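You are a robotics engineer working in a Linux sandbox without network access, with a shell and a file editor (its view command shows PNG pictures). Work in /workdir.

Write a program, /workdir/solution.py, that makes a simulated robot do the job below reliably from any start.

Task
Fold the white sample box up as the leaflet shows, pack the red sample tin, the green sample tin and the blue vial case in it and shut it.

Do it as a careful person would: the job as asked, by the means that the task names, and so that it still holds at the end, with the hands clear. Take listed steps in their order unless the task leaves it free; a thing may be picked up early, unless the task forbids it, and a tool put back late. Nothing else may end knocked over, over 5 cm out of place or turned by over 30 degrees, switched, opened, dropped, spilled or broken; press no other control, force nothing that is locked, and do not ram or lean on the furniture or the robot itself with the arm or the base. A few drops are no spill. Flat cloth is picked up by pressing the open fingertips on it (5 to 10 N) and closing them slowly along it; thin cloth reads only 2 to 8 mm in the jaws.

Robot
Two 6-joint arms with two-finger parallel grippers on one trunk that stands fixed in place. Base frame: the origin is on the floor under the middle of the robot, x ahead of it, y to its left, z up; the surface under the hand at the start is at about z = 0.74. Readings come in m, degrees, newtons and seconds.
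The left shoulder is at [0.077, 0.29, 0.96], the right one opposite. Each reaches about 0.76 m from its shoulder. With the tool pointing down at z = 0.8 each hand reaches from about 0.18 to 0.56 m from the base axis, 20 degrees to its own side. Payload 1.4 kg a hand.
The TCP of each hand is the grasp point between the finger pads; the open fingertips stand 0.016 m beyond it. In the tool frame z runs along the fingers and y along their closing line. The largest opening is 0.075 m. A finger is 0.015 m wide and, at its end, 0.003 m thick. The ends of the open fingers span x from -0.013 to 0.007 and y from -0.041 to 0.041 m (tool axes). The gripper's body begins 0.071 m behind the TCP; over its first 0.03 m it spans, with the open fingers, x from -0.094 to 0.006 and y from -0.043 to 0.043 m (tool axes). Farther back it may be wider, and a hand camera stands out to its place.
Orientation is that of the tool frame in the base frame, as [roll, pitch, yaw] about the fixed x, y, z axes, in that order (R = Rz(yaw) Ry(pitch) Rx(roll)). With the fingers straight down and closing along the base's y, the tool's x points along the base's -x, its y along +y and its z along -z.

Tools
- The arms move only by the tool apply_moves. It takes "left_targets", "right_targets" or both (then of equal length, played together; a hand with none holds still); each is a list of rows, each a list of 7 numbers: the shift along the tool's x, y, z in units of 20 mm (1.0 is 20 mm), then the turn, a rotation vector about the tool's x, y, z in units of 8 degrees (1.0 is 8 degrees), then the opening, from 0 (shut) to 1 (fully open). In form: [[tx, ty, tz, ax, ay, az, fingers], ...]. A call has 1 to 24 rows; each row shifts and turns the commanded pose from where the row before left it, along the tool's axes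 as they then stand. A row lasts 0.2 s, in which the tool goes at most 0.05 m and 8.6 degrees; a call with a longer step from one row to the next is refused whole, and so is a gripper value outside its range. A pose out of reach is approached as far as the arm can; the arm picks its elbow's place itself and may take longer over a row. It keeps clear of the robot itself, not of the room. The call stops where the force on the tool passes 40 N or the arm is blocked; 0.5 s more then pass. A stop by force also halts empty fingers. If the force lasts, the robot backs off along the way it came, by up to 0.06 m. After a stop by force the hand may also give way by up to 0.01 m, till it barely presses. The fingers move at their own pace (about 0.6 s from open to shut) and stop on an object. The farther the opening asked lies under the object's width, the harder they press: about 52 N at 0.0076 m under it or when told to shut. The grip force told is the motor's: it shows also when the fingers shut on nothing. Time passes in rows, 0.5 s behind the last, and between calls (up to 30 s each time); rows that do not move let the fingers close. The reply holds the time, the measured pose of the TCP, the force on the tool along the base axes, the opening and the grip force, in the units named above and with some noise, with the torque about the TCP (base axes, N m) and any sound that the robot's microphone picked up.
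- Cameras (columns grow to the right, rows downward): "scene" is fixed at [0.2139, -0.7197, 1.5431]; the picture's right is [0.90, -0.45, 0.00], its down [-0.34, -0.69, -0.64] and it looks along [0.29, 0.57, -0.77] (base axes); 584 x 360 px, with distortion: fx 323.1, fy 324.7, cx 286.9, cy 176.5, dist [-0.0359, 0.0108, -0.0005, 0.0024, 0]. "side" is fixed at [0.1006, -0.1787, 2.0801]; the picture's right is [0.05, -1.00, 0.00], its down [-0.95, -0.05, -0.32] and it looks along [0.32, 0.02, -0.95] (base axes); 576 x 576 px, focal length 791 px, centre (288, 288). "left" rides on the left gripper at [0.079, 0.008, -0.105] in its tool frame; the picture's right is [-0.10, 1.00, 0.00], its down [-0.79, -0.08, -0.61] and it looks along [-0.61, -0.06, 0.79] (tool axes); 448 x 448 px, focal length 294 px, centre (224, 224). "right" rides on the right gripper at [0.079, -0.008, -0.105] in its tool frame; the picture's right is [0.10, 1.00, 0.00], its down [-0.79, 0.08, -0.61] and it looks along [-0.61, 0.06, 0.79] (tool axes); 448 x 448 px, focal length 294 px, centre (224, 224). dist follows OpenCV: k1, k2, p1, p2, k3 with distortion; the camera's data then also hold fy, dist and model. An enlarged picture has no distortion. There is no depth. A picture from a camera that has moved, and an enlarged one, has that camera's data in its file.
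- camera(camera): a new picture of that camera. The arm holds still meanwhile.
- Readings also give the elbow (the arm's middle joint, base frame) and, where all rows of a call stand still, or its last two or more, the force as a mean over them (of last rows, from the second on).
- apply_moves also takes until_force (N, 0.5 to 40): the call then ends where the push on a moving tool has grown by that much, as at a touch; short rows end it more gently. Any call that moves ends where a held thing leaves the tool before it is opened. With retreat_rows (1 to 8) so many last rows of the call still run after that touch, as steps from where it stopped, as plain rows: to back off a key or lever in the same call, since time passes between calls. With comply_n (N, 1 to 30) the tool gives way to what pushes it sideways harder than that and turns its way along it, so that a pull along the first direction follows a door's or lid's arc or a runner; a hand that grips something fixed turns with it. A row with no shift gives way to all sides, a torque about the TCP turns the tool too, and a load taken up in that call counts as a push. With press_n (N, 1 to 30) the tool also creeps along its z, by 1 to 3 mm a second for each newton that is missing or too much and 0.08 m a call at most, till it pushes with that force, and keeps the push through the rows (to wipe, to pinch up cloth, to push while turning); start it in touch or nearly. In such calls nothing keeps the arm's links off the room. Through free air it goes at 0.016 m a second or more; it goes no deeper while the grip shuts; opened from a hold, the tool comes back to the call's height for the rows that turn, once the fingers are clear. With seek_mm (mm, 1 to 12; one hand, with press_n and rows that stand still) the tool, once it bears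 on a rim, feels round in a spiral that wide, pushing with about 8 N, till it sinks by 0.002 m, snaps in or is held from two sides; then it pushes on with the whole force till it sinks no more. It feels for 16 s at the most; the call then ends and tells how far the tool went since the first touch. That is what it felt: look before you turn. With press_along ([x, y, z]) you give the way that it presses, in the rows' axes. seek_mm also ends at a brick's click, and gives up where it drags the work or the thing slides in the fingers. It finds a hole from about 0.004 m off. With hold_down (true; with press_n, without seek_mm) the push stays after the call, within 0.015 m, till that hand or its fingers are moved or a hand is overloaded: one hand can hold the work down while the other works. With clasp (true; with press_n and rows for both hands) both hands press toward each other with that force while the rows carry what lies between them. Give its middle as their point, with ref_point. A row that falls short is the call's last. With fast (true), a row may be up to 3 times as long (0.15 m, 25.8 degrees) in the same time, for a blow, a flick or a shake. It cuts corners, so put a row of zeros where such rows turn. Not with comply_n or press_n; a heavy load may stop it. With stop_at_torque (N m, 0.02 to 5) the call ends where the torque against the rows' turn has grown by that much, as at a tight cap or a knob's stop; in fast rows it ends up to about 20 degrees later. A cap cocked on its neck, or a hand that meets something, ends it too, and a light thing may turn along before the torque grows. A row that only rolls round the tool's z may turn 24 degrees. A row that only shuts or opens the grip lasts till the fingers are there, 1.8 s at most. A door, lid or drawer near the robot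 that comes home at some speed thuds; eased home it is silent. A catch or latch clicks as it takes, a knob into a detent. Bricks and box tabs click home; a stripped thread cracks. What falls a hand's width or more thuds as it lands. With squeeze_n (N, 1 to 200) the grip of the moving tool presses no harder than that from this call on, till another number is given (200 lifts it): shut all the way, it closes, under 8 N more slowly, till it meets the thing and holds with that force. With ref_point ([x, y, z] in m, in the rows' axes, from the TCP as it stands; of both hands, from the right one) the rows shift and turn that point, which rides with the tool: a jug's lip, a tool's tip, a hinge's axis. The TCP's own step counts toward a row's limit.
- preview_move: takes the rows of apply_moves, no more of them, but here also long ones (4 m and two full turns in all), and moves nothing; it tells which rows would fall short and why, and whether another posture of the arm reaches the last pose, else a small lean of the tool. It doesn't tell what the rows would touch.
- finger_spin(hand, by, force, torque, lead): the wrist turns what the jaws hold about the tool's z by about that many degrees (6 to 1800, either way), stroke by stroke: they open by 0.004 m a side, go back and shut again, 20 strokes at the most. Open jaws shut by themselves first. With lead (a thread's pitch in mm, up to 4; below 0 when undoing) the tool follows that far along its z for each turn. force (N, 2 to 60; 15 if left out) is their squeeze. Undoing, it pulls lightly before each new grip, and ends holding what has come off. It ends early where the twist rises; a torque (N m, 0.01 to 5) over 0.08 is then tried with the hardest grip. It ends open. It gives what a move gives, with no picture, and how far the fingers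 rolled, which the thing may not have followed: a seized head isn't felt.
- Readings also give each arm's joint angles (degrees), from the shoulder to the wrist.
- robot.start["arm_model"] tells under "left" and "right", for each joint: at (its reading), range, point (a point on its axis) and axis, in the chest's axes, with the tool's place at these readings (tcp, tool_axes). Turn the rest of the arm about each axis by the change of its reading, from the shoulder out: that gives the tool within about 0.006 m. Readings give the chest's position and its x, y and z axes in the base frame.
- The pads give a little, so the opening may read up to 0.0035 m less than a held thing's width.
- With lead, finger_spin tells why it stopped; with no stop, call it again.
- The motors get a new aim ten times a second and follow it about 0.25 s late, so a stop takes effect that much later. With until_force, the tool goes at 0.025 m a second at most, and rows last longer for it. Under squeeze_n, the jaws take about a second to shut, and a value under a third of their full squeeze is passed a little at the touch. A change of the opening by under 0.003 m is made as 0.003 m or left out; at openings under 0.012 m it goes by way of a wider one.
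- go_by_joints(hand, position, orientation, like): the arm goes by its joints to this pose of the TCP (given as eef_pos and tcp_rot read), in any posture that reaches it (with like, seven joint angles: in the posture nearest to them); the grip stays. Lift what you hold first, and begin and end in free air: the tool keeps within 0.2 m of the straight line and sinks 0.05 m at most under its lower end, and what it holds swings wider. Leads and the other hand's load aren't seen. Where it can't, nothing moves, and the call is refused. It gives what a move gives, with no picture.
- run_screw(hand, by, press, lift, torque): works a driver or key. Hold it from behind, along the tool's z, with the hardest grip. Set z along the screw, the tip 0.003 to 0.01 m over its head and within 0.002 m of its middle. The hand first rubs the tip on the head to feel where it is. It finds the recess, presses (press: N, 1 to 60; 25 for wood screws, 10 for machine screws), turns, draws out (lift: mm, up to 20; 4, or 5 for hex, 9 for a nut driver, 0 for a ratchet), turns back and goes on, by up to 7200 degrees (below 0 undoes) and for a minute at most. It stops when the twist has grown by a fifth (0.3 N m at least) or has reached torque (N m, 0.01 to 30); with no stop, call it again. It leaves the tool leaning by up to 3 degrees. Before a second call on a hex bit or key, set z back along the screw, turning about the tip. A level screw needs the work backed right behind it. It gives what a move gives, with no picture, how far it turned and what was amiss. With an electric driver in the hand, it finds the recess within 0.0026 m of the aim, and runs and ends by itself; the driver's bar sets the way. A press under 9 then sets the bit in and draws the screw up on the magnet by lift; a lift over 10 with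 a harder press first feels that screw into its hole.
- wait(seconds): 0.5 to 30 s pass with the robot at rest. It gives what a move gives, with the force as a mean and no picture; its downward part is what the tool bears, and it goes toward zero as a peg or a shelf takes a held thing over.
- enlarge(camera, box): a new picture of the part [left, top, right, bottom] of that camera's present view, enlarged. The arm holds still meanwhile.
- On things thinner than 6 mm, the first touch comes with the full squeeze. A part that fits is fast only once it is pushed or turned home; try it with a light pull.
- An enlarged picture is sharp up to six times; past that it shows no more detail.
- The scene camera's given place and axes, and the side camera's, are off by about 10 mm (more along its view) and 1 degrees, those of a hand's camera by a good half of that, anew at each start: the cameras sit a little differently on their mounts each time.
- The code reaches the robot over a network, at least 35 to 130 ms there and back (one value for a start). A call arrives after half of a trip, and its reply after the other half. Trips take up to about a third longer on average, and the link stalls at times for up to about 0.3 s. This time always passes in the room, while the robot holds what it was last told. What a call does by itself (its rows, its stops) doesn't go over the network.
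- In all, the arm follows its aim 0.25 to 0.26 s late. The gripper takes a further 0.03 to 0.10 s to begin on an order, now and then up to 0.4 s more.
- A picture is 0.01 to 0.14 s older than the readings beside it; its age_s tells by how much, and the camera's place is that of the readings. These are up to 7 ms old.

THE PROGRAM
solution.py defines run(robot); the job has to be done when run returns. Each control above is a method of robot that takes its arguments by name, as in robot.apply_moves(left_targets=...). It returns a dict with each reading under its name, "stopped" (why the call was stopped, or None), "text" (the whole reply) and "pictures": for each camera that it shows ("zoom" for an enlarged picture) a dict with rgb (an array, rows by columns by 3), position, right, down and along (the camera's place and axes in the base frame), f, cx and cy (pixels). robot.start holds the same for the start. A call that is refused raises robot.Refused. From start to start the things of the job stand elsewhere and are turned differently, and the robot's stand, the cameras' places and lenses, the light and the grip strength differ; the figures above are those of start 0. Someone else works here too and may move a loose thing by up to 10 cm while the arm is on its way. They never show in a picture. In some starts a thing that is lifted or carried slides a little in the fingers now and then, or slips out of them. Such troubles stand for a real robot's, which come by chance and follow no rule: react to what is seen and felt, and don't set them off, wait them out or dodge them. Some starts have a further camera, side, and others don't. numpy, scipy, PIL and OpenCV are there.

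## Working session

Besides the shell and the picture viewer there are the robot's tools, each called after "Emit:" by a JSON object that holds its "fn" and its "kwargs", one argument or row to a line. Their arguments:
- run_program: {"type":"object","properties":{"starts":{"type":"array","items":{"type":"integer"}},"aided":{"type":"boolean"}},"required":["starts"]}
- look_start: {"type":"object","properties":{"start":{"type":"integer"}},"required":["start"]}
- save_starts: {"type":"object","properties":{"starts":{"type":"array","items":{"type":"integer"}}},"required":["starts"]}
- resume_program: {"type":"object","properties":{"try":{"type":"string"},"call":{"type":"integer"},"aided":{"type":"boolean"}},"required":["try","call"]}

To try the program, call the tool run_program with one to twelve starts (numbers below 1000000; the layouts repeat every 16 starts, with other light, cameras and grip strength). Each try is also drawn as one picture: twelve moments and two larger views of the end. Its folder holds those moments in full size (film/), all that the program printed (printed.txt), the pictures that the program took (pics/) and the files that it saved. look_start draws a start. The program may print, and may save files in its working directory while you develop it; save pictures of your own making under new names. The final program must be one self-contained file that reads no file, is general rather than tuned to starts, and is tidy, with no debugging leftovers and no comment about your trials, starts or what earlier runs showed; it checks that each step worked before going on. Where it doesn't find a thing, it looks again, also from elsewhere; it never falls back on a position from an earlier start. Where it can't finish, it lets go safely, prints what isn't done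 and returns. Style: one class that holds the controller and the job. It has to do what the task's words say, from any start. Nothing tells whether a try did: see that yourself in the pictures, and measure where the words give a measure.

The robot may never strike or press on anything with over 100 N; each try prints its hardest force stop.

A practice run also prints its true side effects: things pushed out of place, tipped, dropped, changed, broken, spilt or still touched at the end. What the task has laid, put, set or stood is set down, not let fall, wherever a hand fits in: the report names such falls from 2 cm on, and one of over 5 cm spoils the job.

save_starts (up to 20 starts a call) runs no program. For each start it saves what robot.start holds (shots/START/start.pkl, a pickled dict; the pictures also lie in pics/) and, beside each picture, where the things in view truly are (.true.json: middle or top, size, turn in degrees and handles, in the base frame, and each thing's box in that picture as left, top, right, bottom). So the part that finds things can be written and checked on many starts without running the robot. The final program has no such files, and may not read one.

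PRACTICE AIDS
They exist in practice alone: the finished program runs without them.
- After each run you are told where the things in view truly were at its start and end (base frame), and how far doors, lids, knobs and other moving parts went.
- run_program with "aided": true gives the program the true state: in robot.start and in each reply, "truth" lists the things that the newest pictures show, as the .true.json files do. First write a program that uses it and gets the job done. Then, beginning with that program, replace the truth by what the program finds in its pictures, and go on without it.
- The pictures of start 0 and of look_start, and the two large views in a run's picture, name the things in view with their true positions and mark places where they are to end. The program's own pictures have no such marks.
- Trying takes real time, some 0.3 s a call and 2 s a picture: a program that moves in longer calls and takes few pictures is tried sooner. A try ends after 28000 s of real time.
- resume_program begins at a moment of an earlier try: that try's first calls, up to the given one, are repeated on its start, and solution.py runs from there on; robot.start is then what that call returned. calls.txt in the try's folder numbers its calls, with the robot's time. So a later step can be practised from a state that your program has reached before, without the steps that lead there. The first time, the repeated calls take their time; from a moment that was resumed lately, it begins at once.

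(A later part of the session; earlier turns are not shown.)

Emit:
{"fn": "run_program", "kwargs": {
  "starts": [116,127,150,213,212,205,206,145],
  "aided": true
}}

```text
start 116: the program ran to its end; ended at 913 s after 429 calls; force stops 0; side effects: none; picture: runs/097_start116/film.png
truly, at the start (base frame, m): white sample box middle [0.446, -0.243, 0.741], turned -157.0 degrees; red sample tin middle [0.398, 0.11, 0.75], turned -48.0 degrees; white sample box inside top [0.446, -0.244, 0.743], turned -157.0 degrees; green sample tin middle [0.448, 0.02, 0.75], turned 75.0 degrees; blue vial case middle [0.649, 0.095, 0.75], turned 64.0 degrees; white sample box right side middle [0.343, -0.286, 0.741], turned to 0.0 degrees (shut 90.0, open 0.0); white sample box right front ear middle [0.301, -0.187, 0.741], turned to -0.0 degrees (shut 90.0, open 0.0); white sample box front wall middle [0.404, -0.145, 0.741], turned to -0.0 degrees (shut 90.0, open 0.0); white sample box right back ear middle [0.385, -0.383, 0.741], turned to 0.0 degrees (shut 90.0, open 0.0); white sample box wall top middle [0.393, -0.119, 0.741], turned to -0.0 degrees (shut 90.0, open 0.0); white sample box inner wall middle [0.382, -0.094, 0.741], turned to 0.0 degrees (shut 90.0, open 0.0); white sample box back wall middle [0.487, -0.34, 0.741], turned to -0.0 degrees (shut 90.0, open 0.0); white sample box left side middle [0.548, -0.199, 0.741], turned to 0.0 degrees (shut 90.0, open 0.0); white sample box left front ear middle [0.506, -0.1, 0.741], turned to -0.0 degrees (shut 90.0, open 0.0); white sample box right lid wing middle [0.435, -0.476, 0.741], turned to 0.0 degrees (shut 90.0, open 0.0); white sample box left back ear middle [0.589, -0.296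, 0.741], turned to 0.0 degrees (shut 90.0, open 0.0)
truly, at the end (base frame, m): white sample box middle [0.389, -0.019, 0.741], turned 179.0 degrees; red sample tin middle [0.359, 0.014, 0.753], turned -132.0 degrees; white sample box inside top [0.388, -0.021, 0.743], turned 179.0 degrees; green sample tin middle [0.356, -0.044, 0.753], turned -1.0 degrees; blue vial case middle [0.421, -0.008, 0.753], turned -91.0 degrees; white sample box wall top middle [0.39, 0.06, 0.791], turned to 88.0 degrees (shut 90.0, open 0.0); white sample box lid flap middle [0.39, 0.051, 0.771], turned to 87.2 degrees (shut 90.0, open 0.0); white sample box front wall middle [0.39, 0.063, 0.766], turned to 89.4 degrees (shut 90.0, open 0.0); white sample box inner wall middle [0.39, 0.056, 0.767], turned to 91.3 degrees (shut 90.0, open 0.0); white sample box right front ear middle [0.333, 0.061, 0.766], turned to 89.6 degrees (shut 90.0, open 0.0); white sample box left front ear middle [0.448, 0.058, 0.766], turned to 89.6 degrees (shut 90.0, open 0.0); white sample box lid middle [0.388, -0.026, 0.791], turned to 92.3 degrees (shut 90.0, open 0.0); white sample box left lid wing middle [0.468, -0.025, 0.772], turned to 98.2 degrees (shut 90.0, open 0.0); white sample box right lid wing middle [0.308, -0.021, 0.772], turned to 94.5 degrees (shut 90.0, open 0.0); white sample box right side middle [0.302, -0.017, 0.766], turned to 90.1 degrees (shut 90.0, open 0.0); white sample box left side middle [0.475, -0.021, 0.766], turned to 90.1 degrees (shut 90.0, open 0.0)
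truly, parts that move: white sample box right side turns from 90 (shut) to 0 (open) degrees: 0 at the start, 0 to 159.2 on the way, 90.1 at the end; white sample box right front ear turns from 90 (shut) to 0 (open) degrees: -0 at the start, -72.8 to 153.8 on the way, 89.6 at the end; white sample box front wall turns from 90 (shut) to 0 (open) degrees: -0 at the start, -0.5 to 90.7 on the way, 89.4 at the end; white sample box right back ear turns from 90 (shut) to 0 (open) degrees: 0 at the start, -72.8 to 160.6 on the way, 89.4 at the end; white sample box wall top turns from 90 (shut) to 0 (open) degrees: -0 at the start, -0.8 to 88.6 on the way, 88 at the end; white sample box inner wall turns from 90 (shut) to 0 (open) degrees: 0 at the start, 0 to 138.5 on the way, 91.3 at the end; white sample box back wall turns from 90 (shut) to 0 (open) degrees: -0 at the start, -1.3 to 90.6 on the way, 87.4 at the end; white sample box left side turns from 90 (shut) to 0 (open) degrees: 0 at the start, 0 to 160.6 on the way, 90.1 at the end
DONE t=904 back=87 fw=98 flap=87 inner=91 lid=92 nw=94 top=88 | d [ 0.4 -4. -1.3 0. ] t0

start 127: the program ran to its end; ended at 809 s after 393 calls; force stops 1, the hardest at 40 N; side effects: none; picture: runs/097_start127/film.png
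truly, at the start (base frame, m): white sample box middle [0.353, -0.045, 0.741], turned -172.0 degrees; red sample tin middle [0.588, 0.24, 0.75], turned 145.0 degrees; white sample box inside top [0.353, -0.047, 0.743], turned -172.0 degrees; green sample tin middle [0.267, 0.242, 0.75], turned -108.0 degrees; blue vial case middle [0.358, 0.295, 0.75], turned -3.0 degrees; white sample box right side middle [0.243, -0.061, 0.741], turned to 0.0 degrees (shut 90.0, open 0.0); white sample box right front ear middle [0.228, 0.045, 0.741], turned to -0.0 degrees (shut 90.0, open 0.0); white sample box front wall middle [0.338, 0.06, 0.741], turned to -0.0 degrees (shut 90.0, open 0.0); white sample box right back ear middle [0.258, -0.166, 0.741], turned to 0.0 degrees (shut 90.0, open 0.0); white sample box wall top middle [0.334, 0.088, 0.741], turned to -0.0 degrees (shut 90.0, open 0.0); white sample box back wall middle [0.368, -0.15, 0.741], turned to -0.0 degrees (shut 90.0, open 0.0); white sample box inner wall middle [0.33, 0.115, 0.741], turned to 0.0 degrees (shut 90.0, open 0.0); white sample box left side middle [0.463, -0.029, 0.741], turned to 0.0 degrees (shut 90.0, open 0.0); white sample box left front ear middle [0.447, 0.077, 0.741], turned to -0.0 degrees (shut 90.0, open 0.0); white sample box left back ear middle [0.478, -0.134, 0.741], turned to 0.0 degrees (shut 90.0, open 0.0); white sample box right lid wing middle [0.283, -0.268, 0.741], turned to 0.0 degrees (shut 90.0, open 0.0)
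truly, at the end (base frame, m): white sample box middle [0.397, -0.006, 0.741], turned -179.0 degrees; red sample tin middle [0.366, 0.025, 0.753], turned 55.0 degrees; white sample box inside top [0.397, -0.007, 0.743], turned -179.0 degrees; green sample tin middle [0.37, -0.033, 0.753], turned 173.0 degrees; blue vial case middle [0.432, 0.006, 0.753], turned -90.0 degrees; white sample box wall top middle [0.397, 0.073, 0.791], turned to 89.4 degrees (shut 90.0, open 0.0); white sample box lid flap middle [0.397, 0.065, 0.771], turned to 86.8 degrees (shut 90.0, open 0.0); white sample box front wall middle [0.397, 0.076, 0.766], turned to 89.4 degrees (shut 90.0, open 0.0); white sample box inner wall middle [0.397, 0.069, 0.766], turned to 90.1 degrees (shut 90.0, open 0.0); white sample box right front ear middle [0.34, 0.072, 0.766], turned to 89.6 degrees (shut 90.0, open 0.0); white sample box left front ear middle [0.454, 0.073, 0.766], turned to 89.6 degrees (shut 90.0, open 0.0); white sample box lid middle [0.397, -0.013, 0.791], turned to 92.4 degrees (shut 90.0, open 0.0); white sample box right lid wing middle [0.317, -0.01, 0.772], turned to 93.9 degrees (shut 90.0, open 0.0); white sample box left lid wing middle [0.477, -0.009, 0.772], turned to 97.5 degrees (shut 90.0, open 0.0); white sample box right side middle [0.311, -0.006, 0.766], turned to 90.2 degrees (shut 90.0, open 0.0); white sample box left side middle [0.484, -0.005, 0.766], turned to 90.1 degrees (shut 90.0, open 0.0)
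truly, parts that move: white sample box right side turns from 90 (shut) to 0 (open) degrees: 0 at the start, 0 to 159.5 on the way, 90.2 at the end; white sample box right front ear turns from 90 (shut) to 0 (open) degrees: -0 at the start, -73.8 to 154 on the way, 89.6 at the end; white sample box front wall turns from 90 (shut) to 0 (open) degrees: -0 at the start, -0.6 to 90.7 on the way, 89.4 at the end; white sample box right back ear turns from 90 (shut) to 0 (open) degrees: 0 at the start, -73.7 to 160.5 on the way, 89.5 at the end; white sample box wall top turns from 90 (shut) to 0 (open) degrees: -0 at the start, -0.7 to 90.2 on the way, 89.4 at the end; white sample box back wall turns from 90 (shut) to 0 (open) degrees: -0 at the start, -1 to 90.6 on the way, 87.4 at the end; white sample box inner wall turns from 90 (shut) to 0 (open) degrees: 0 at the start, 0 to 137.8 on the way, 90.1 at the end; white sample box left side turns from 90 (shut) to 0 (open) degrees: 0 at the start, 0 to 160 on the way, 90.1 at the end
  153 break the crease of the inner wall MISHAP a move was cut short (stopped in row 5 (left hand): the force on the tool passed its limit at 40 N (the readings are from after the stop); the 
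  159 again: break the crease of the inner wall
DONE t=801 back=87 fw=98 flap=87 lid=92 nw=94 | d [ 5.6 7.3 -2.6 2. ] t0

start 150: the program ran to its end; ended at 861 s after 398 calls; force stops 0; side effects: none; picture: runs/097_start150/film.png
truly, at the start (base frame, m): white sample box middle [0.353, -0.139, 0.741], turned -156.0 degrees; red sample tin middle [0.654, 0.135, 0.75], turned -54.0 degrees; white sample box inside top [0.354, -0.141, 0.743], turned -156.0 degrees; green sample tin middle [0.516, 0.075, 0.75], turned -105.0 degrees; blue vial case middle [0.432, 0.291, 0.75], turned -61.0 degrees; white sample box left front ear middle [0.411, 0.004, 0.741], turned to -0.0 degrees (shut 90.0, open 0.0); white sample box inner wall middle [0.288, 0.009, 0.741], turned to 0.0 degrees (shut 90.0, open 0.0); white sample box right front ear middle [0.208, -0.086, 0.741], turned to -0.0 degrees (shut 90.0, open 0.0); white sample box wall top middle [0.299, -0.016, 0.741], turned to -0.0 degrees (shut 90.0, open 0.0); white sample box right side middle [0.251, -0.184, 0.741], turned to 0.0 degrees (shut 90.0, open 0.0); white sample box front wall middle [0.31, -0.042, 0.741], turned to -0.0 degrees (shut 90.0, open 0.0); white sample box right back ear middle [0.294, -0.281, 0.741], turned to 0.0 degrees (shut 90.0, open 0.0); white sample box back wall middle [0.396, -0.237, 0.741], turned to -0.0 degrees (shut 90.0, open 0.0); white sample box left side middle [0.455, -0.095, 0.741], turned to 0.0 degrees (shut 90.0, open 0.0); white sample box left back ear middle [0.497, -0.191, 0.741], turned to 0.0 degrees (shut 90.0, open 0.0); white sample box right lid wing middle [0.345, -0.373, 0.741], turned to 0.0 degrees (shut 90.0, open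 0.0)
truly, at the end (base frame, m): white sample box middle [0.402, 0.001, 0.741], turned -180.0 degrees; red sample tin middle [0.371, 0.032, 0.753], turned -144.0 degrees; white sample box inside top [0.402, -0.001, 0.743], turned -180.0 degrees; green sample tin middle [0.372, -0.024, 0.753], turned 126.0 degrees; blue vial case middle [0.437, 0.015, 0.753], turned -90.0 degrees; white sample box wall top middle [0.402, 0.079, 0.791], turned to 88.8 degrees (shut 90.0, open 0.0); white sample box lid flap middle [0.402, 0.071, 0.772], turned to 87.6 degrees (shut 90.0, open 0.0); white sample box front wall middle [0.402, 0.082, 0.766], turned to 89.4 degrees (shut 90.0, open 0.0); white sample box inner wall middle [0.402, 0.075, 0.767], turned to 90.4 degrees (shut 90.0, open 0.0); white sample box right front ear middle [0.345, 0.079, 0.766], turned to 89.6 degrees (shut 90.0, open 0.0); white sample box left front ear middle [0.459, 0.079, 0.766], turned to 89.6 degrees (shut 90.0, open 0.0); white sample box lid middle [0.402, -0.007, 0.791], turned to 91.9 degrees (shut 90.0, open 0.0); white sample box right lid wing middle [0.322, -0.003, 0.773], turned to 95.4 degrees (shut 90.0, open 0.0); white sample box left lid wing middle [0.482, -0.003, 0.773], turned to 95.7 degrees (shut 90.0, open 0.0); white sample box right side middle [0.316, 0.0, 0.766], turned to 90.2 degrees (shut 90.0, open 0.0); white sample box left side middle [0.489, 0.001, 0.766], turned to 90.2 degrees (shut 90.0, open 0.0)
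truly, parts that move: white sample box left front ear turns from 90 (shut) to 0 (open) degrees: -0 at the start, -75 to 153.7 on the way, 89.6 at the end; white sample box inner wall turns from 90 (shut) to 0 (open) degrees: 0 at the start, 0 to 138.7 on the way, 90.4 at the end; white sample box right front ear turns from 90 (shut) to 0 (open) degrees: -0 at the start, -74.6 to 153.9 on the way, 89.6 at the end; white sample box wall top turns from 90 (shut) to 0 (open) degrees: -0 at the start, -0.6 to 90 on the way, 88.8 at the end; white sample box right side turns from 90 (shut) to 0 (open) degrees: 0 at the start, 0 to 159.8 on the way, 90.2 at the end; white sample box front wall turns from 90 (shut) to 0 (open) degrees: -0 at the start, -0.3 to 90.7 on the way, 89.4 at the end; white sample box right back ear turns from 90 (shut) to 0 (open) degrees: 0 at the start, -74.6 to 160.7 on the way, 89.6 at the end; white sample box back wall turns from 90 (shut) to 0 (open) degrees: -0 at the start, -1.2 to 90.6 on the way, 87.4 at the end
  40 raise the far side MISHAP a move was cut short (left hand out of reach, approached as far as the arm can: row 16 (row 16: the arm would meet the robot's body; short by 0
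  46 again: raise the far side
DONE t=852 back=87 fw=96 flap=88 lid=92 nw=95 | d [ 8.7 3.6 -2.4 1.2] t0

start 213: the program ran to its end; ended at 930 s after 447 calls; force stops 1, the hardest at 40 N; side effects: none; picture: runs/097_start213/film.png
truly, at the start (base frame, m): white sample box middle [0.492, -0.259, 0.741], turned -179.0 degrees; red sample tin middle [0.477, -0.009, 0.75], turned 140.0 degrees; white sample box inside top [0.493, -0.261, 0.743], turned -179.0 degrees; green sample tin middle [0.501, 0.12, 0.75], turned 150.0 degrees; blue vial case middle [0.597, 0.014, 0.75], turned -170.0 degrees; white sample box right front ear middle [0.38, -0.153, 0.741], turned to -0.0 degrees (shut 90.0, open 0.0); white sample box right side middle [0.381, -0.261, 0.741], turned to 0.0 degrees (shut 90.0, open 0.0); white sample box inner wall middle [0.491, -0.098, 0.741], turned to 0.0 degrees (shut 90.0, open 0.0); white sample box front wall middle [0.491, -0.153, 0.741], turned to -0.0 degrees (shut 90.0, open 0.0); white sample box right back ear middle [0.383, -0.366, 0.741], turned to 0.0 degrees (shut 90.0, open 0.0); white sample box wall top middle [0.491, -0.125, 0.741], turned to -0.0 degrees (shut 90.0, open 0.0); white sample box back wall middle [0.494, -0.366, 0.741], turned to -0.0 degrees (shut 90.0, open 0.0); white sample box right lid wing middle [0.394, -0.471, 0.741], turned to 0.0 degrees (shut 90.0, open 0.0); white sample box left front ear middle [0.602, -0.151, 0.741], turned to -0.0 degrees (shut 90.0, open 0.0); white sample box left side middle [0.604, -0.258, 0.741], turned to 0.0 degrees (shut 90.0, open 0.0); white sample box lid middle [0.495, -0.467, 0.741], turned to 0.0 degrees (shut 90.0, open 0.0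)
truly, at the end (base frame, m): white sample box middle [0.396, -0.004, 0.741], turned -179.0 degrees; red sample tin middle [0.362, 0.028, 0.753], turned -10.0 degrees; white sample box inside top [0.396, -0.005, 0.743], turned -179.0 degrees; green sample tin middle [0.369, -0.03, 0.753], turned 56.0 degrees; blue vial case middle [0.429, 0.011, 0.753], turned 92.0 degrees; white sample box wall top middle [0.395, 0.075, 0.791], turned to 87.1 degrees (shut 90.0, open 0.0); white sample box lid flap middle [0.395, 0.067, 0.773], turned to 87.8 degrees (shut 90.0, open 0.0); white sample box front wall middle [0.395, 0.078, 0.766], turned to 89.4 degrees (shut 90.0, open 0.0); white sample box inner wall middle [0.395, 0.071, 0.767], turned to 92.0 degrees (shut 90.0, open 0.0); white sample box left front ear middle [0.452, 0.076, 0.766], turned to 89.6 degrees (shut 90.0, open 0.0); white sample box lid middle [0.396, -0.011, 0.792], turned to 91.7 degrees (shut 90.0, open 0.0); white sample box right lid wing middle [0.316, -0.009, 0.773], turned to 95.8 degrees (shut 90.0, open 0.0); white sample box left lid wing middle [0.477, -0.006, 0.773], turned to 94.7 degrees (shut 90.0, open 0.0); white sample box right side middle [0.31, -0.005, 0.766], turned to 90.7 degrees (shut 90.0, open 0.0); white sample box left side middle [0.482, -0.002, 0.766], turned to 90.5 degrees (shut 90.0, open 0.0); white sample box back wall middle [0.397, -0.086, 0.766], turned to 87.4 degrees (shut 90.0, open 0.0)
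truly, parts that move: white sample box right front ear turns from 90 (shut) to 0 (open) degrees: -0 at the start, -74.3 to 153.2 on the way, 89.6 at the end; white sample box right side turns from 90 (shut) to 0 (open) degrees: 0 at the start, 0 to 159.7 on the way, 90.7 at the end; white sample box inner wall turns from 90 (shut) to 0 (open) degrees: 0 at the start, 0 to 139 on the way, 92 at the end; white sample box front wall turns from 90 (shut) to 0 (open) degrees: -0 at the start, -0.4 to 90.7 on the way, 89.4 at the end; white sample box right back ear turns from 90 (shut) to 0 (open) degrees: 0 at the start, -74.2 to 160.4 on the way, 89.5 at the end; white sample box wall top turns from 90 (shut) to 0 (open) degrees: -0 at the start, -0.5 to 88.3 on the way, 87.1 at the end; white sample box back wall turns from 90 (shut) to 0 (open) degrees: -0 at the start, -2.7 to 90.5 on the way, 87.4 at the end; white sample box right lid wing turns from 90 (shut) to 0 (open) degrees: 0 at the start, 0 to 165.9 on the way, 95.8 at the end
  71 raise the far side MISHAP a move was cut short (stopped in row 3 (right hand): the force on the tool passed its limit at 40 N (the readings are from after the stop); the
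  77 again: raise the far side
  272 roll the front wall over the ears MISHAP a move was cut short (left hand out of reach, approached as far as the arm can: row 1 (row 1: the arm can't take that pose from this posture; s
  278 again: roll the front wall over the ears
DONE t=922 fw=95 flap=88 inner=92 lid=92 nw=96 top=87 | d [-5.1 5.9 -2.  1. ] t0

start 212: the program ran to its end; ended at 972 s after 454 calls; force stops 1, the hardest at 40 N; side effects: none; picture: runs/097_start212/film.png
truly, at the start (base frame, m): white sample box middle [0.446, -0.243, 0.741], turned -157.0 degrees; red sample tin middle [0.398, 0.11, 0.75], turned -48.0 degrees; white sample box inside top [0.446, -0.244, 0.743], turned -157.0 degrees; green sample tin middle [0.448, 0.02, 0.75], turned 75.0 degrees; blue vial case middle [0.649, 0.095, 0.75], turned 64.0 degrees; white sample box right front ear middle [0.301, -0.187, 0.741], turned to -0.0 degrees (shut 90.0, open 0.0); white sample box front wall middle [0.404, -0.145, 0.741], turned to -0.0 degrees (shut 90.0, open 0.0); white sample box right side middle [0.343, -0.286, 0.741], turned to 0.0 degrees (shut 90.0, open 0.0); white sample box wall top middle [0.393, -0.119, 0.741], turned to -0.0 degrees (shut 90.0, open 0.0); white sample box inner wall middle [0.382, -0.094, 0.741], turned to 0.0 degrees (shut 90.0, open 0.0); white sample box right back ear middle [0.385, -0.383, 0.741], turned to 0.0 degrees (shut 90.0, open 0.0); white sample box left front ear middle [0.506, -0.1, 0.741], turned to -0.0 degrees (shut 90.0, open 0.0); white sample box back wall middle [0.487, -0.34, 0.741], turned to -0.0 degrees (shut 90.0, open 0.0); white sample box left side middle [0.548, -0.199, 0.741], turned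 to 0.0 degrees (shut 90.0, open 0.0); white sample box left back ear middle [0.589, -0.296, 0.741], turned to 0.0 degrees (shut 90.0, open 0.0); white sample box right lid wing middle [0.435, -0.476, 0.741], turned to 0.0 degrees (shut 90.0, open 0.0)
truly, at the end (base frame, m): white sample box middle [0.388, -0.016, 0.741], turned 180.0 degrees; red sample tin middle [0.357, 0.017, 0.753], turned -131.0 degrees; white sample box inside top [0.388, -0.018, 0.743], turned 180.0 degrees; green sample tin middle [0.359, -0.04, 0.753], turned 0.0 degrees; blue vial case middle [0.42, -0.006, 0.753], turned -90.0 degrees; white sample box wall top middle [0.388, 0.062, 0.791], turned to 88.9 degrees (shut 90.0, open 0.0); white sample box lid flap middle [0.388, 0.054, 0.77], turned to 86.8 degrees (shut 90.0, open 0.0); white sample box front wall middle [0.388, 0.066, 0.766], turned to 89.4 degrees (shut 90.0, open 0.0); white sample box inner wall middle [0.388, 0.059, 0.766], turned to 90.3 degrees (shut 90.0, open 0.0); white sample box left front ear middle [0.445, 0.062, 0.766], turned to 89.6 degrees (shut 90.0, open 0.0); white sample box right front ear middle [0.33, 0.062, 0.766], turned to 89.6 degrees (shut 90.0, open 0.0); white sample box lid middle [0.388, -0.023, 0.79], turned to 92.8 degrees (shut 90.0, open 0.0); white sample box left lid wing middle [0.467, -0.02, 0.771], turned to 96.5 degrees (shut 90.0, open 0.0); white sample box right lid wing middle [0.307, -0.02, 0.771], turned to 95.3 degrees (shut 90.0, open 0.0); white sample box left side middle [0.474, -0.016, 0.766], turned to 89.3 degrees (shut 90.0, open 0.0); white sample box right side middle [0.301, -0.016, 0.766], turned to 90.0 degrees (shut 90.0, open 0.0)
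truly, parts that move: white sample box right front ear turns from 90 (shut) to 0 (open) degrees: -0 at the start, -73.3 to 154.3 on the way, 89.6 at the end; white sample box front wall turns from 90 (shut) to 0 (open) degrees: -0 at the start, -1.1 to 90.6 on the way, 89.4 at the end; white sample box right side turns from 90 (shut) to 0 (open) degrees: 0 at the start, 0 to 159.4 on the way, 90 at the end; white sample box wall top turns from 90 (shut) to 0 (open) degrees: -0 at the start, -0.7 to 90.2 on the way, 88.9 at the end; white sample box inner wall turns from 90 (shut) to 0 (open) degrees: 0 at the start, -0.1 to 123.2 on the way, 90.3 at the end; white sample box right back ear turns from 90 (shut) to 0 (open) degrees: 0 at the start, -73.3 to 159.9 on the way, 89.5 at the end; white sample box left front ear turns from 90 (shut) to 0 (open) degrees: -0 at the start, -76.2 to 138.9 on the way, 89.6 at the end; white sample box back wall turns from 90 (shut) to 0 (open) degrees: -0 at the start, -1.6 to 90.6 on the way, 87.5 at the end
  63 raise the near side MISHAP a move was cut short (stopped in row 3 (right hand): the force on the tool passed its limit at 40 N (the readings are from after the stop); the
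  69 again: raise the near side
  165 again: break the crease of the far wing
DONE t=964 fw=96 flap=87 lid=93 nw=95 | d [ 0.7 -0.8 -1.4 -0.1] t0

start 205: the program ran to its end; ended at 872 s after 428 calls; force stops 1, the hardest at 40 N; side effects: none; picture: runs/097_start205/film.png
truly, at the start (base frame, m): white sample box middle [0.433, -0.218, 0.741], turned 150.0 degrees; red sample tin middle [0.355, 0.218, 0.75], turned 8.0 degrees; white sample box inside top [0.432, -0.22, 0.743], turned 150.0 degrees; green sample tin middle [0.409, 0.101, 0.75], turned -138.0 degrees; blue vial case middle [0.497, 0.069, 0.75], turned -94.0 degrees; white sample box right side middle [0.337, -0.162, 0.741], turned to 0.0 degrees (shut 90.0, open 0.0); white sample box right back ear middle [0.284, -0.254, 0.741], turned to 0.0 degrees (shut 90.0, open 0.0); white sample box right front ear middle [0.391, -0.069, 0.741], turned to -0.0 degrees (shut 90.0, open 0.0); white sample box back wall middle [0.38, -0.31, 0.741], turned to -0.0 degrees (shut 90.0, open 0.0); white sample box front wall middle [0.487, -0.126, 0.741], turned to -0.0 degrees (shut 90.0, open 0.0); white sample box right lid wing middle [0.24, -0.349, 0.741], turned to 0.0 degrees (shut 90.0, open 0.0); white sample box wall top middle [0.501, -0.102, 0.741], turned to -0.0 degrees (shut 90.0, open 0.0); white sample box inner wall middle [0.514, -0.078, 0.741], turned to 0.0 degrees (shut 90.0, open 0.0); white sample box lid middle [0.329, -0.397, 0.741], turned to 0.0 degrees (shut 90.0, open 0.0); white sample box left side middle [0.529, -0.274, 0.741], turned to 0.0 degrees (shut 90.0, open 0.0); white sample box left back ear middle [0.476, -0.365, 0.741], turned to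 0.0 degrees (shut 90.0, open 0.0)
truly, at the end (base frame, m): white sample box middle [0.386, -0.01, 0.741], turned -179.0 degrees; red sample tin middle [0.354, 0.02, 0.753], turned -79.0 degrees; green sample tin middle [0.357, -0.036, 0.753], turned 142.0 degrees; blue vial case middle [0.417, 0.0, 0.753], turned 91.0 degrees; white sample box wall top middle [0.385, 0.069, 0.791], turned to 87.0 degrees (shut 90.0, open 0.0); white sample box lid flap middle [0.385, 0.061, 0.774], turned to 88.3 degrees (shut 90.0, open 0.0); white sample box front wall middle [0.385, 0.072, 0.766], turned to 89.4 degrees (shut 90.0, open 0.0); white sample box inner wall middle [0.385, 0.065, 0.767], turned to 92.1 degrees (shut 90.0, open 0.0); white sample box left front ear middle [0.442, 0.07, 0.766], turned to 89.6 degrees (shut 90.0, open 0.0); white sample box lid middle [0.386, -0.017, 0.793], turned to 91.1 degrees (shut 90.0, open 0.0); white sample box right lid wing middle [0.306, -0.014, 0.774], turned to 94.9 degrees (shut 90.0, open 0.0); white sample box left lid wing middle [0.467, -0.012, 0.774], turned to 94.4 degrees (shut 90.0, open 0.0); white sample box right side middle [0.3, -0.011, 0.766], turned to 90.0 degrees (shut 90.0, open 0.0); white sample box left side middle [0.473, -0.008, 0.766], turned to 89.9 degrees (shut 90.0, open 0.0); white sample box back wall middle [0.388, -0.092, 0.766], turned to 87.3 degrees (shut 90.0, open 0.0); white sample box right back ear middle [0.329, -0.089, 0.766], turned to 89.7 degrees (shut 90.0, open 0.0)
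truly, parts that move: white sample box right side turns from 90 (shut) to 0 (open) degrees: 0 at the start, 0 to 159.4 on the way, 90 at the end; white sample box right back ear turns from 90 (shut) to 0 (open) degrees: 0 at the start, -73.4 to 159.8 on the way, 89.7 at the end; white sample box right front ear turns from 90 (shut) to 0 (open) degrees: -0 at the start, -73.4 to 153.2 on the way, 89.6 at the end; white sample box back wall turns from 90 (shut) to 0 (open) degrees: -0 at the start, -1.2 to 90.5 on the way, 87.3 at the end; white sample box front wall turns from 90 (shut) to 0 (open) degrees: -0 at the start, -0.8 to 90.7 on the way, 89.4 at the end; white sample box right lid wing turns from 90 (shut) to 0 (open) degrees: 0 at the start, 0 to 163.9 on the way, 94.9 at the end; white sample box wall top turns from 90 (shut) to 0 (open) degrees: -0 at the start, -0.7 to 88.7 on the way, 87 at the end; white sample box inner wall turns from 90 (shut) to 0 (open) degrees: 0 at the start, 0 to 136.9 on the way, 92.1 at the end
  256 roll the front wall over the ears MISHAP a move was cut short (stopped in row 2 (right hand): the force on the tool passed its limit at 40 N (the readings are from after the stop); the
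  262 again: roll the front wall over the ears
DONE t=863 back=87 fw=94 flap=88 inner=92 lid=91 nw=95 top=87 | d [ 0.5 -3.8 -2.2 -0.1] t0

start 206: the program ran to its end; ended at 790 s after 381 calls; force stops 0; side effects: none; picture: runs/097_start206/film.png
truly, at the start (base frame, m): white sample box middle [0.449, -0.041, 0.741], turned 159.0 degrees; red sample tin middle [0.385, 0.234, 0.75], turned 1.0 degrees; white sample box inside top [0.448, -0.042, 0.743], turned 159.0 degrees; green sample tin middle [0.458, 0.22, 0.75], turned 84.0 degrees; blue vial case middle [0.55, 0.235, 0.75], turned -29.0 degrees; white sample box right back ear middle [0.307, -0.1, 0.741], turned to 0.0 degrees (shut 90.0, open 0.0); white sample box right side middle [0.345, -0.001, 0.741], turned to 0.0 degrees (shut 90.0, open 0.0); white sample box back wall middle [0.411, -0.14, 0.741], turned to -0.0 degrees (shut 90.0, open 0.0); white sample box right lid wing middle [0.279, -0.201, 0.741], turned to 0.0 degrees (shut 90.0, open 0.0); white sample box right front ear middle [0.383, 0.099, 0.741], turned to -0.0 degrees (shut 90.0, open 0.0); white sample box lid middle [0.374, -0.234, 0.741], turned to 0.0 degrees (shut 90.0, open 0.0); white sample box front wall middle [0.487, 0.059, 0.741], turned to -0.0 degrees (shut 90.0, open 0.0); white sample box left back ear middle [0.514, -0.179, 0.741], turned to 0.0 degrees (shut 90.0, open 0.0); white sample box inner wall middle [0.506, 0.11, 0.741], turned to 0.0 degrees (shut 90.0, open 0.0); white sample box wall top middle [0.497, 0.085, 0.741], turned to -0.0 degrees (shut 90.0, open 0.0); white sample box left side middle [0.552, -0.08, 0.741], turned to 0.0 degrees (shut 90.0, open 0.0)
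truly, at the end (base frame, m): white sample box middle [0.389, -0.009, 0.741], turned -180.0 degrees; red sample tin middle [0.357, 0.024, 0.753], turned -90.0 degrees; green sample tin middle [0.359, -0.035, 0.753], turned 11.0 degrees; blue vial case middle [0.422, 0.006, 0.753], turned -89.0 degrees; white sample box wall top middle [0.389, 0.069, 0.791], turned to 88.6 degrees (shut 90.0, open 0.0); white sample box lid flap middle [0.389, 0.061, 0.771], turned to 87.2 degrees (shut 90.0, open 0.0); white sample box front wall middle [0.389, 0.073, 0.766], turned to 89.4 degrees (shut 90.0, open 0.0); white sample box inner wall middle [0.389, 0.066, 0.767], turned to 90.6 degrees (shut 90.0, open 0.0); white sample box left front ear middle [0.446, 0.069, 0.766], turned to 89.6 degrees (shut 90.0, open 0.0); white sample box right front ear middle [0.332, 0.069, 0.766], turned to 89.6 degrees (shut 90.0, open 0.0); white sample box lid middle [0.389, -0.016, 0.791], turned to 92.4 degrees (shut 90.0, open 0.0); white sample box left lid wing middle [0.469, -0.013, 0.772], turned to 95.7 degrees (shut 90.0, open 0.0); white sample box right lid wing middle [0.308, -0.013, 0.772], turned to 94.9 degrees (shut 90.0, open 0.0); white sample box right side middle [0.303, -0.009, 0.766], turned to 90.5 degrees (shut 90.0, open 0.0); white sample box left side middle [0.475, -0.009, 0.766], turned to 90.0 degrees (shut 90.0, open 0.0); white sample box back wall middle [0.389, -0.092, 0.766], turned to 87.4 degrees (shut 90.0, open 0.0)
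truly, parts that move: white sample box right back ear turns from 90 (shut) to 0 (open) degrees: 0 at the start, -74.1 to 160.6 on the way, 89.6 at the end; white sample box right side turns from 90 (shut) to 0 (open) degrees: 0 at the start, 0 to 159.6 on the way, 90.5 at the end; white sample box back wall turns from 90 (shut) to 0 (open) degrees: -0 at the start, -1.2 to 90.6 on the way, 87.4 at the end; white sample box right lid wing turns from 90 (shut) to 0 (open) degrees: 0 at the start, 0 to 163.8 on the way, 94.9 at the end; white sample box right front ear turns from 90 (shut) to 0 (open) degrees: -0 at the start, -74.1 to 153.2 on the way, 89.6 at the end; white sample box lid turns from 90 (shut) to 0 (open) degrees: 0 at the start, -0.2 to 92.4 on the way, 92.4 at the end; white sample box front wall turns from 90 (shut) to 0 (open) degrees: -0 at the start, -0.4 to 90.7 on the way, 89.4 at the end; white sample box left back ear turns from 90 (shut) to 0 (open) degrees: 0 at the start, -78.9 to 157.8 on the way, 89.6 at the end
DONE t=782 back=87 fw=96 flap=87 lid=92 nw=95 | d [-2.1 -4.7 -2.1 -0.8] t0

start 145: the program ran to its end; ended at 944 s after 452 calls; force stops 3, the hardest at 40 N; side effects: none; picture: runs/097_start145/film.png
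truly, at the start (base frame, m): white sample box middle [0.413, -0.06, 0.741], turned -168.0 degrees; red sample tin middle [0.609, 0.261, 0.75], turned -163.0 degrees; white sample box inside top [0.413, -0.062, 0.743], turned -168.0 degrees; green sample tin middle [0.442, 0.226, 0.75], turned -116.0 degrees; blue vial case middle [0.313, 0.186, 0.75], turned -86.0 degrees; white sample box right side middle [0.304, -0.084, 0.741], turned to 0.0 degrees (shut 90.0, open 0.0); white sample box right front ear middle [0.281, 0.021, 0.741], turned to -0.0 degrees (shut 90.0, open 0.0); white sample box right back ear middle [0.327, -0.187, 0.741], turned to 0.0 degrees (shut 90.0, open 0.0); white sample box front wall middle [0.39, 0.044, 0.741], turned to -0.0 degrees (shut 90.0, open 0.0); white sample box wall top middle [0.384, 0.071, 0.741], turned to -0.0 degrees (shut 90.0, open 0.0); white sample box inner wall middle [0.378, 0.098, 0.741], turned to 0.0 degrees (shut 90.0, open 0.0); white sample box back wall middle [0.435, -0.164, 0.741], turned to -0.0 degrees (shut 90.0, open 0.0); white sample box right lid wing middle [0.359, -0.287, 0.741], turned to 0.0 degrees (shut 90.0, open 0.0); white sample box left side middle [0.521, -0.036, 0.741], turned to 0.0 degrees (shut 90.0, open 0.0); white sample box left front ear middle [0.498, 0.069, 0.741], turned to -0.0 degrees (shut 90.0, open 0.0); white sample box lid middle [0.457, -0.263, 0.741], turned to 0.0 degrees (shut 90.0, open 0.0)
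truly, at the end (base frame, m): white sample box middle [0.408, -0.007, 0.741], turned 178.0 degrees; red sample tin middle [0.378, 0.026, 0.753], turned 106.0 degrees; white sample box inside top [0.408, -0.008, 0.743], turned 178.0 degrees; green sample tin middle [0.379, -0.031, 0.753], turned 166.0 degrees; blue vial case middle [0.443, 0.005, 0.753], turned -92.0 degrees; white sample box wall top middle [0.411, 0.072, 0.791], turned to 88.8 degrees (shut 90.0, open 0.0); white sample box lid flap middle [0.41, 0.064, 0.77], turned to 87.1 degrees (shut 90.0, open 0.0); white sample box front wall middle [0.411, 0.075, 0.766], turned to 89.4 degrees (shut 90.0, open 0.0); white sample box inner wall middle [0.41, 0.068, 0.767], turned to 90.4 degrees (shut 90.0, open 0.0); white sample box right front ear middle [0.353, 0.074, 0.766], turned to 89.6 degrees (shut 90.0, open 0.0); white sample box left front ear middle [0.468, 0.07, 0.766], turned to 89.6 degrees (shut 90.0, open 0.0); white sample box lid middle [0.407, -0.014, 0.79], turned to 92.6 degrees (shut 90.0, open 0.0); white sample box right lid wing middle [0.327, -0.008, 0.772], turned to 95.2 degrees (shut 90.0, open 0.0); white sample box left lid wing middle [0.488, -0.014, 0.772], turned to 96.0 degrees (shut 90.0, open 0.0); white sample box right side middle [0.321, -0.004, 0.766], turned to 90.1 degrees (shut 90.0, open 0.0); white sample box left side middle [0.494, -0.01, 0.766], turned to 90.0 degrees (shut 90.0, open 0.0)
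truly, parts that move: white sample box right side turns from 90 (shut) to 0 (open) degrees: 0 at the start, 0 to 158.4 on the way, 90.1 at the end; white sample box right front ear turns from 90 (shut) to 0 (open) degrees: -0 at the start, -70 to 153.8 on the way, 89.6 at the end; white sample box right back ear turns from 90 (shut) to 0 (open) degrees: 0 at the start, -70 to 160 on the way, 89.6 at the end; white sample box front wall turns from 90 (shut) to 0 (open) degrees: -0 at the start, -1.1 to 90.7 on the way, 89.4 at the end; white sample box wall top turns from 90 (shut) to 0 (open) degrees: -0 at the start, -0.7 to 89.3 on the way, 88.8 at the end; white sample box inner wall turns from 90 (shut) to 0 (open) degrees: 0 at the start, 0 to 137.5 on the way, 90.4 at the end; white sample box back wall turns from 90 (shut) to 0 (open) degrees: -0 at the start, -1.4 to 90.6 on the way, 87.5 at the end; white sample box right lid wing turns from 90 (shut) to 0 (open) degrees: 0 at the start, 0 to 164.7 on the way, 95.2 at the end
  32 raise the near side MISHAP a move was cut short (stopped in row 24 (right hand): the force on the tool passed its limit at 40 N (the readings are from after the stop); th
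  38 again: raise the near side
  45 raise the near side MISHAP a move was cut short (stopped in row 24 (right hand): the force on the tool passed its limit at 40 N (the readings are from after the stop); th
  51 again: raise the near side
  180 break the crease of the inner wall MISHAP a move was cut short (stopped in row 6 (left hand): the force on the tool passed its limit at 40 N (the readings are from after the stop); the 
  185 again: break the crease of the inner wall
DONE t=936 back=88 fw=96 flap=87 lid=93 nw=95 | d [17.5 -3.2 -5.4 0.8] t0
```

```bash
cd /workdir; python3 stops.py 097; cat stops.py; for s in 127 213 212 205 145; do echo "#### $s"; grep -n -B6 -A1 "MISHAP a move was cut short (stopped" runs/097_start$s/dbg.txt | cut -c1-220; done
```

```text
097 127 153 row 5 left | break the crease of the inner wall | after 2 look ['inner=0(63,', '0)']
097 145 32 row 24 right | raise the near side | after 1 bite 
097 145 45 row 24 right | raise the near side | after 1 bite 
097 145 180 row 6 left | break the crease of the inner wall | after 1 roll 
097 205 256 row 2 right | roll the front wall over the ears | after 1 down 
097 212 63 row 3 right | raise the near side | after 2 look ['ns=1(33,', '6)']
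097 213 71 row 3 right | raise the far side | after 4 look ['fs=1(39,', '0)']
import re,sys,glob
for f in sorted(sum((glob.glob(f'runs/{p}*/dbg.txt') for p in sys.argv[1:]),[])):
    L=[l for l in open(f).read().split('\n') if not l.startswith('MARK')]; step=''
    for i,l in enumerate(L):
        m=re.match(r'== \d+ t=\d+ ([a-z][a-z ]*[a-z]) ',l)
        if m: step=m[1]
        m=re.match(r'   MSG (\d+) stopped in row (\d+) \((\w+) hand\): the force',l)
        if m:
            p=L[i-1].split(); print(f[5:8],f[14:-8],m[1],'row',m[2],m[3],'|',step,'| after',int(m[1])-int(p[0]) if p[0].isdigit() else p[1],p[1],p[-2:] if p[1]=='look' else '')
#### 127
127-145 gripped r [-88.3 -35.7  20.3] e [-1.9 -0.7 -1.7] r [-0.3  0.4  0.3] F [-3.2 -1.8  0.6] w 2.4 g 52 fbe=-39 nbe=-38 nfe=-38 nw=26 | d [ 8.4 8.9 -0.7 1.5] t0
128-148 look r ok 100 - 56 dp [-1.7  3.2 -0.9] dr [-0.3  0.2 -0.3] ns=88(0, 0)
129-MARK 22 call 148 t=293
130-== 148 t=293 break the crease of the inner wall fbe=-39 nbe=-38 nfe=-38 nw=26 | d [ 7.5 8.7 -0.7 1.7] t0
131-151 look l ok 112 - 35 dp [-0.4 -2.3  0.4] dr [-0.3  0.1  0.1] inner=0(63, 0)
132-   MSG 153 stopped in row 5 (left hand): the force on the tool passed its limit at 40 N (the readings are from after the stop); the commanded pose is now the measured one
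133:== 153 t=305 MISHAP a move was cut short (stopped in row 5 (left hand): the force on the tool passed its limit at 40 N (the readings are from after the stop); the commanded pose is now the measured one) ffe=-39 fw=18
134-== 159 t=312 break the crease of the inner wall ffe=-39 fw=18 flap=27 inner=1 nfe=-38 nw=26 | d [ 8.6 6.4 -0.7 1.7] t0
#### 213
54-62 slid r [10.6 29.8  0.2] e [ 1.9  2.8 -2.8] r [ 0.8 -0.3 -0.3] F [-3.6 -6.8 13. ] w 74.8 g 0  | d [ 2.7 23.4 -0.1 1.4] t0
55-65 look r ok 101 - 0 dp [-1.8  5.8  0.2] dr [-0.1 -0.  -0.3] 
56-MARK 7 call 65 t=136
57-== 65 t=136 raise the far side  | d [-3.6 -0.3 -0.1 1.1] t0
58-67 look r ok 171 - 1 dp [ 0.1 -1.1  0.8] dr [0.  0.3 0.1] fs=1(39, 0)
59-   MSG 71 stopped in row 3 (right hand): the force on the tool passed its limit at 40 N (the readings are from after the stop); the commanded pose is now the measured one
60:== 71 t=149 MISHAP a move was cut short (stopped in row 3 (right hand): the force on the tool passed its limit at 40 N (the readings are from after the stop); the commanded pose is now the measured one)  | d [-5.3 0.6
61-== 77 t=155 raise the far side  | d [-6.3 0.6 -0.3 1.1] t0
#### 212
52-56 slid r [31.3 31.9  1. ] e [ 1.8 -2.9 -2. ] r [ 0.3 -0.4 -0.7] F [-5.1 -6.6 13.1] w 74.9 g 0  | d [-4.7 20. -0.2 -1.5] t0
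53-59 look r ok 143 - 3 dp [ 3.3  5.5 -0.1] dr [-0.   0.1 -0.5] 
54-MARK 7 call 59 t=117
55-== 59 t=117 raise the near side  | d [-6.5 -6.5 -0.2 -2. ] t0
56-61 look r ok 169 - 7 dp [-3.2 -5.4 -1.7] dr [-0.2  0.1  0.2] ns=1(33, 6)
57-   MSG 63 stopped in row 3 (right hand): the force on the tool passed its limit at 40 N (the readings are from after the stop); the commanded pose is now the measured one
58:== 63 t=127 MISHAP a move was cut short (stopped in row 3 (right hand): the force on the tool passed its limit at 40 N (the readings are from after the stop); the commanded pose is now the measured one) ns=1 | d [-2.5
59-== 69 t=134 raise the near side ns=1 | d [-2.5 -8.7 -0.2 -0.9] t0
#### 205
176-249 look r ok 214 - 30 dp [-1.5  0.  -1.8] dr [-0.5  0.2  0.3] 
177-252 look l ok 108 - 30 dp [ 0.2 -2.  -0.6] dr [-0.2  0.2  0.2] inner=20(16, 10)
178-253 low l [-58.1 190.6   9. ] e [-0.1 -0.6 -0.5] r [ 0.1 -0.1 -0.2] F [-5.1  1.2  2.7] w 0.0 g 39 ffe=86 inner=20 nbe=92 | d [-0.4 -1.4 -1.5 0.1] t0
179-254 over l [-57.   68.3  64.4] e [ 1.  -0.7 -1.2] r [-1.1  0.2  0.3] F [-5.4  5.4  3.5] w 58.2 g 0 inner=67 nbe=92 top=16 | d [-0.4 -1.4 -1.5 0.1] t0
180-255 down l [-55.6  78.6  24. ] e [ 2.4 10.3 -6.6] r [ 1.9 -0.4 -1.1] F [ 2.7 -5.   6.5] w 37.8 g 2 inner=137 nbe=92 top=17 | d [-0.4 -1.4 -1.5 0.1] t0
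181-   MSG 256 stopped in row 2 (right hand): the force on the tool passed its limit at 40 N (the readings are from after the stop); the commanded pose is now the measured one
182:== 256 t=549 MISHAP a move was cut short (stopped in row 2 (right hand): the force on the tool passed its limit at 40 N (the readings are from after the stop); the commanded pose is now the measured one) inner=136 nb
183-== 262 t=556 roll the front wall over the ears back=3 front=81 inner=116 lid=3 nbe=92 top=10 | d [ 2.6 10.6 40.5 0.1] t12
#### 145
40-== 24 t=43 slide the blank along the table  | d [ 8.6 -0.3 -0.2 -1.2] t0
41-MARK 7 call 24 t=43
42-== 24 t=43 raise the near side  | d [ 8.6 -0.3 -0.2 -1.2] t0
43-27 look r ok 159 - 1 dp [-0.6 -7.7 -2. ] dr [-0.3  0.  -0.1] ns=-0(39, 0)
44-31 bite near side 42 0 -3.5 r [-112.5  -34.4   -0.2] e [-1.9  0.5 -1.9] r [ 0.6  0.  -0.1] F [-5.8 -1.6 24. ] w 46.6 g 11  | d [14.4 -0.3 -1. -0.3] t0
45-   MSG 32 stopped in row 24 (right hand): the force on the tool passed its limit at 40 N (the readings are from after the stop); the commanded pose is now the measured one
46:== 32 t=64 MISHAP a move was cut short (stopped in row 24 (right hand): the force on the tool passed its limit at 40 N (the readings are from after the stop); the commanded pose is now the measured one) ns=44 | d [16.
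47-== 38 t=70 raise the near side ns=18 | d [18.4 0.7 -1. -0.3] t0
48-40 look r ok 141 - 3 dp [-3.9 -2.5 -0.3] dr [0.2 0.2 0.8] ns=18(39, 0)
49-44 bite near side 42 0 -3.5 r [-111.1  -34.7   -0.2] e [-0.5  0.3 -1.9] r [ 0.5 -0.2  0. ] F [-2.9 -1.2 23.5] w 47.1 g 8 ns=19 | d [13.1 -1.3 -1.1 0.5] t0
50-   MSG 45 stopped in row 24 (right hand): the force on the tool passed its limit at 40 N (the readings are from after the stop); the commanded pose is now the measured one
51:== 45 t=87 MISHAP a move was cut short (stopped in row 24 (right hand): the force on the tool passed its limit at 40 N (the readings are from after the stop); the commanded pose is now the measured one) ns=63 | d [28.
52-== 51 t=93 raise the near side ns=30 | d [22.1 -1.3 -1.1 -1.5] t0
--
136-168 roll l [-14.4 144.8   7.4] e [ -4.4  -8.8 -11.2] r [-2.5  0.7  0.8] F [-5.1  4.2 16.5] w 34.0 g 0 ffe=-38 flap=28 inner=1 nfe=-34 nw=26 | d [13.1 0.2 -3.1 1.5] t0
137-171 look l ok 127 - 36 dp [-6.4  8.7  0.4] dr [ 0.1 -0.   0.8] inner=-0(63, 0)
138-173 look l ok 123 - 38 dp [-0.2 -0.1  0.4] dr [ 0.1 -0.   0. ] inner=-0(63, 0)
139-177 bite inner 46 0 -1.0 l [-10.4 156.5  -3. ] e [-0.7 -5.8 -5.5] r [-1.3 -0.1 -0.2] F [-2.6  4.5 23.1] w 43.5 g 15 ffe=-38 fw=28 flap=28 nfe=-34 nw=26 | d [13.9 -1. -3.2 1.2] t0
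140-179 roll l [-12.4 143.1   6.7] e [ -2.4 -11.5 -11.4] r [-3.4  0.7 -0.6] F [-15.   12.7  24.3] w 31.6 g 0 ffe=-38 flap=28 nfe=-34 nw=26 | d [13.9 -1. -3.2 1.2] t0
141-   MSG 180 stopped in row 6 (left hand): the force on the tool passed its limit at 40 N (the readings are from after the stop); the commanded pose is now the measured one
142:== 180 t=371 MISHAP a move was cut short (stopped in row 6 (left hand): the force on the tool passed its limit at 40 N (the readings are from after the stop); the commanded pose is now the measured one) ffe=-38 flap=
143-== 185 t=376 break the crease of the inner wall ffe=-38 flap=28 inner=1 nfe=-34 nw=26 | d [ 22.9 -10.  -3.2  0.2] t0
```

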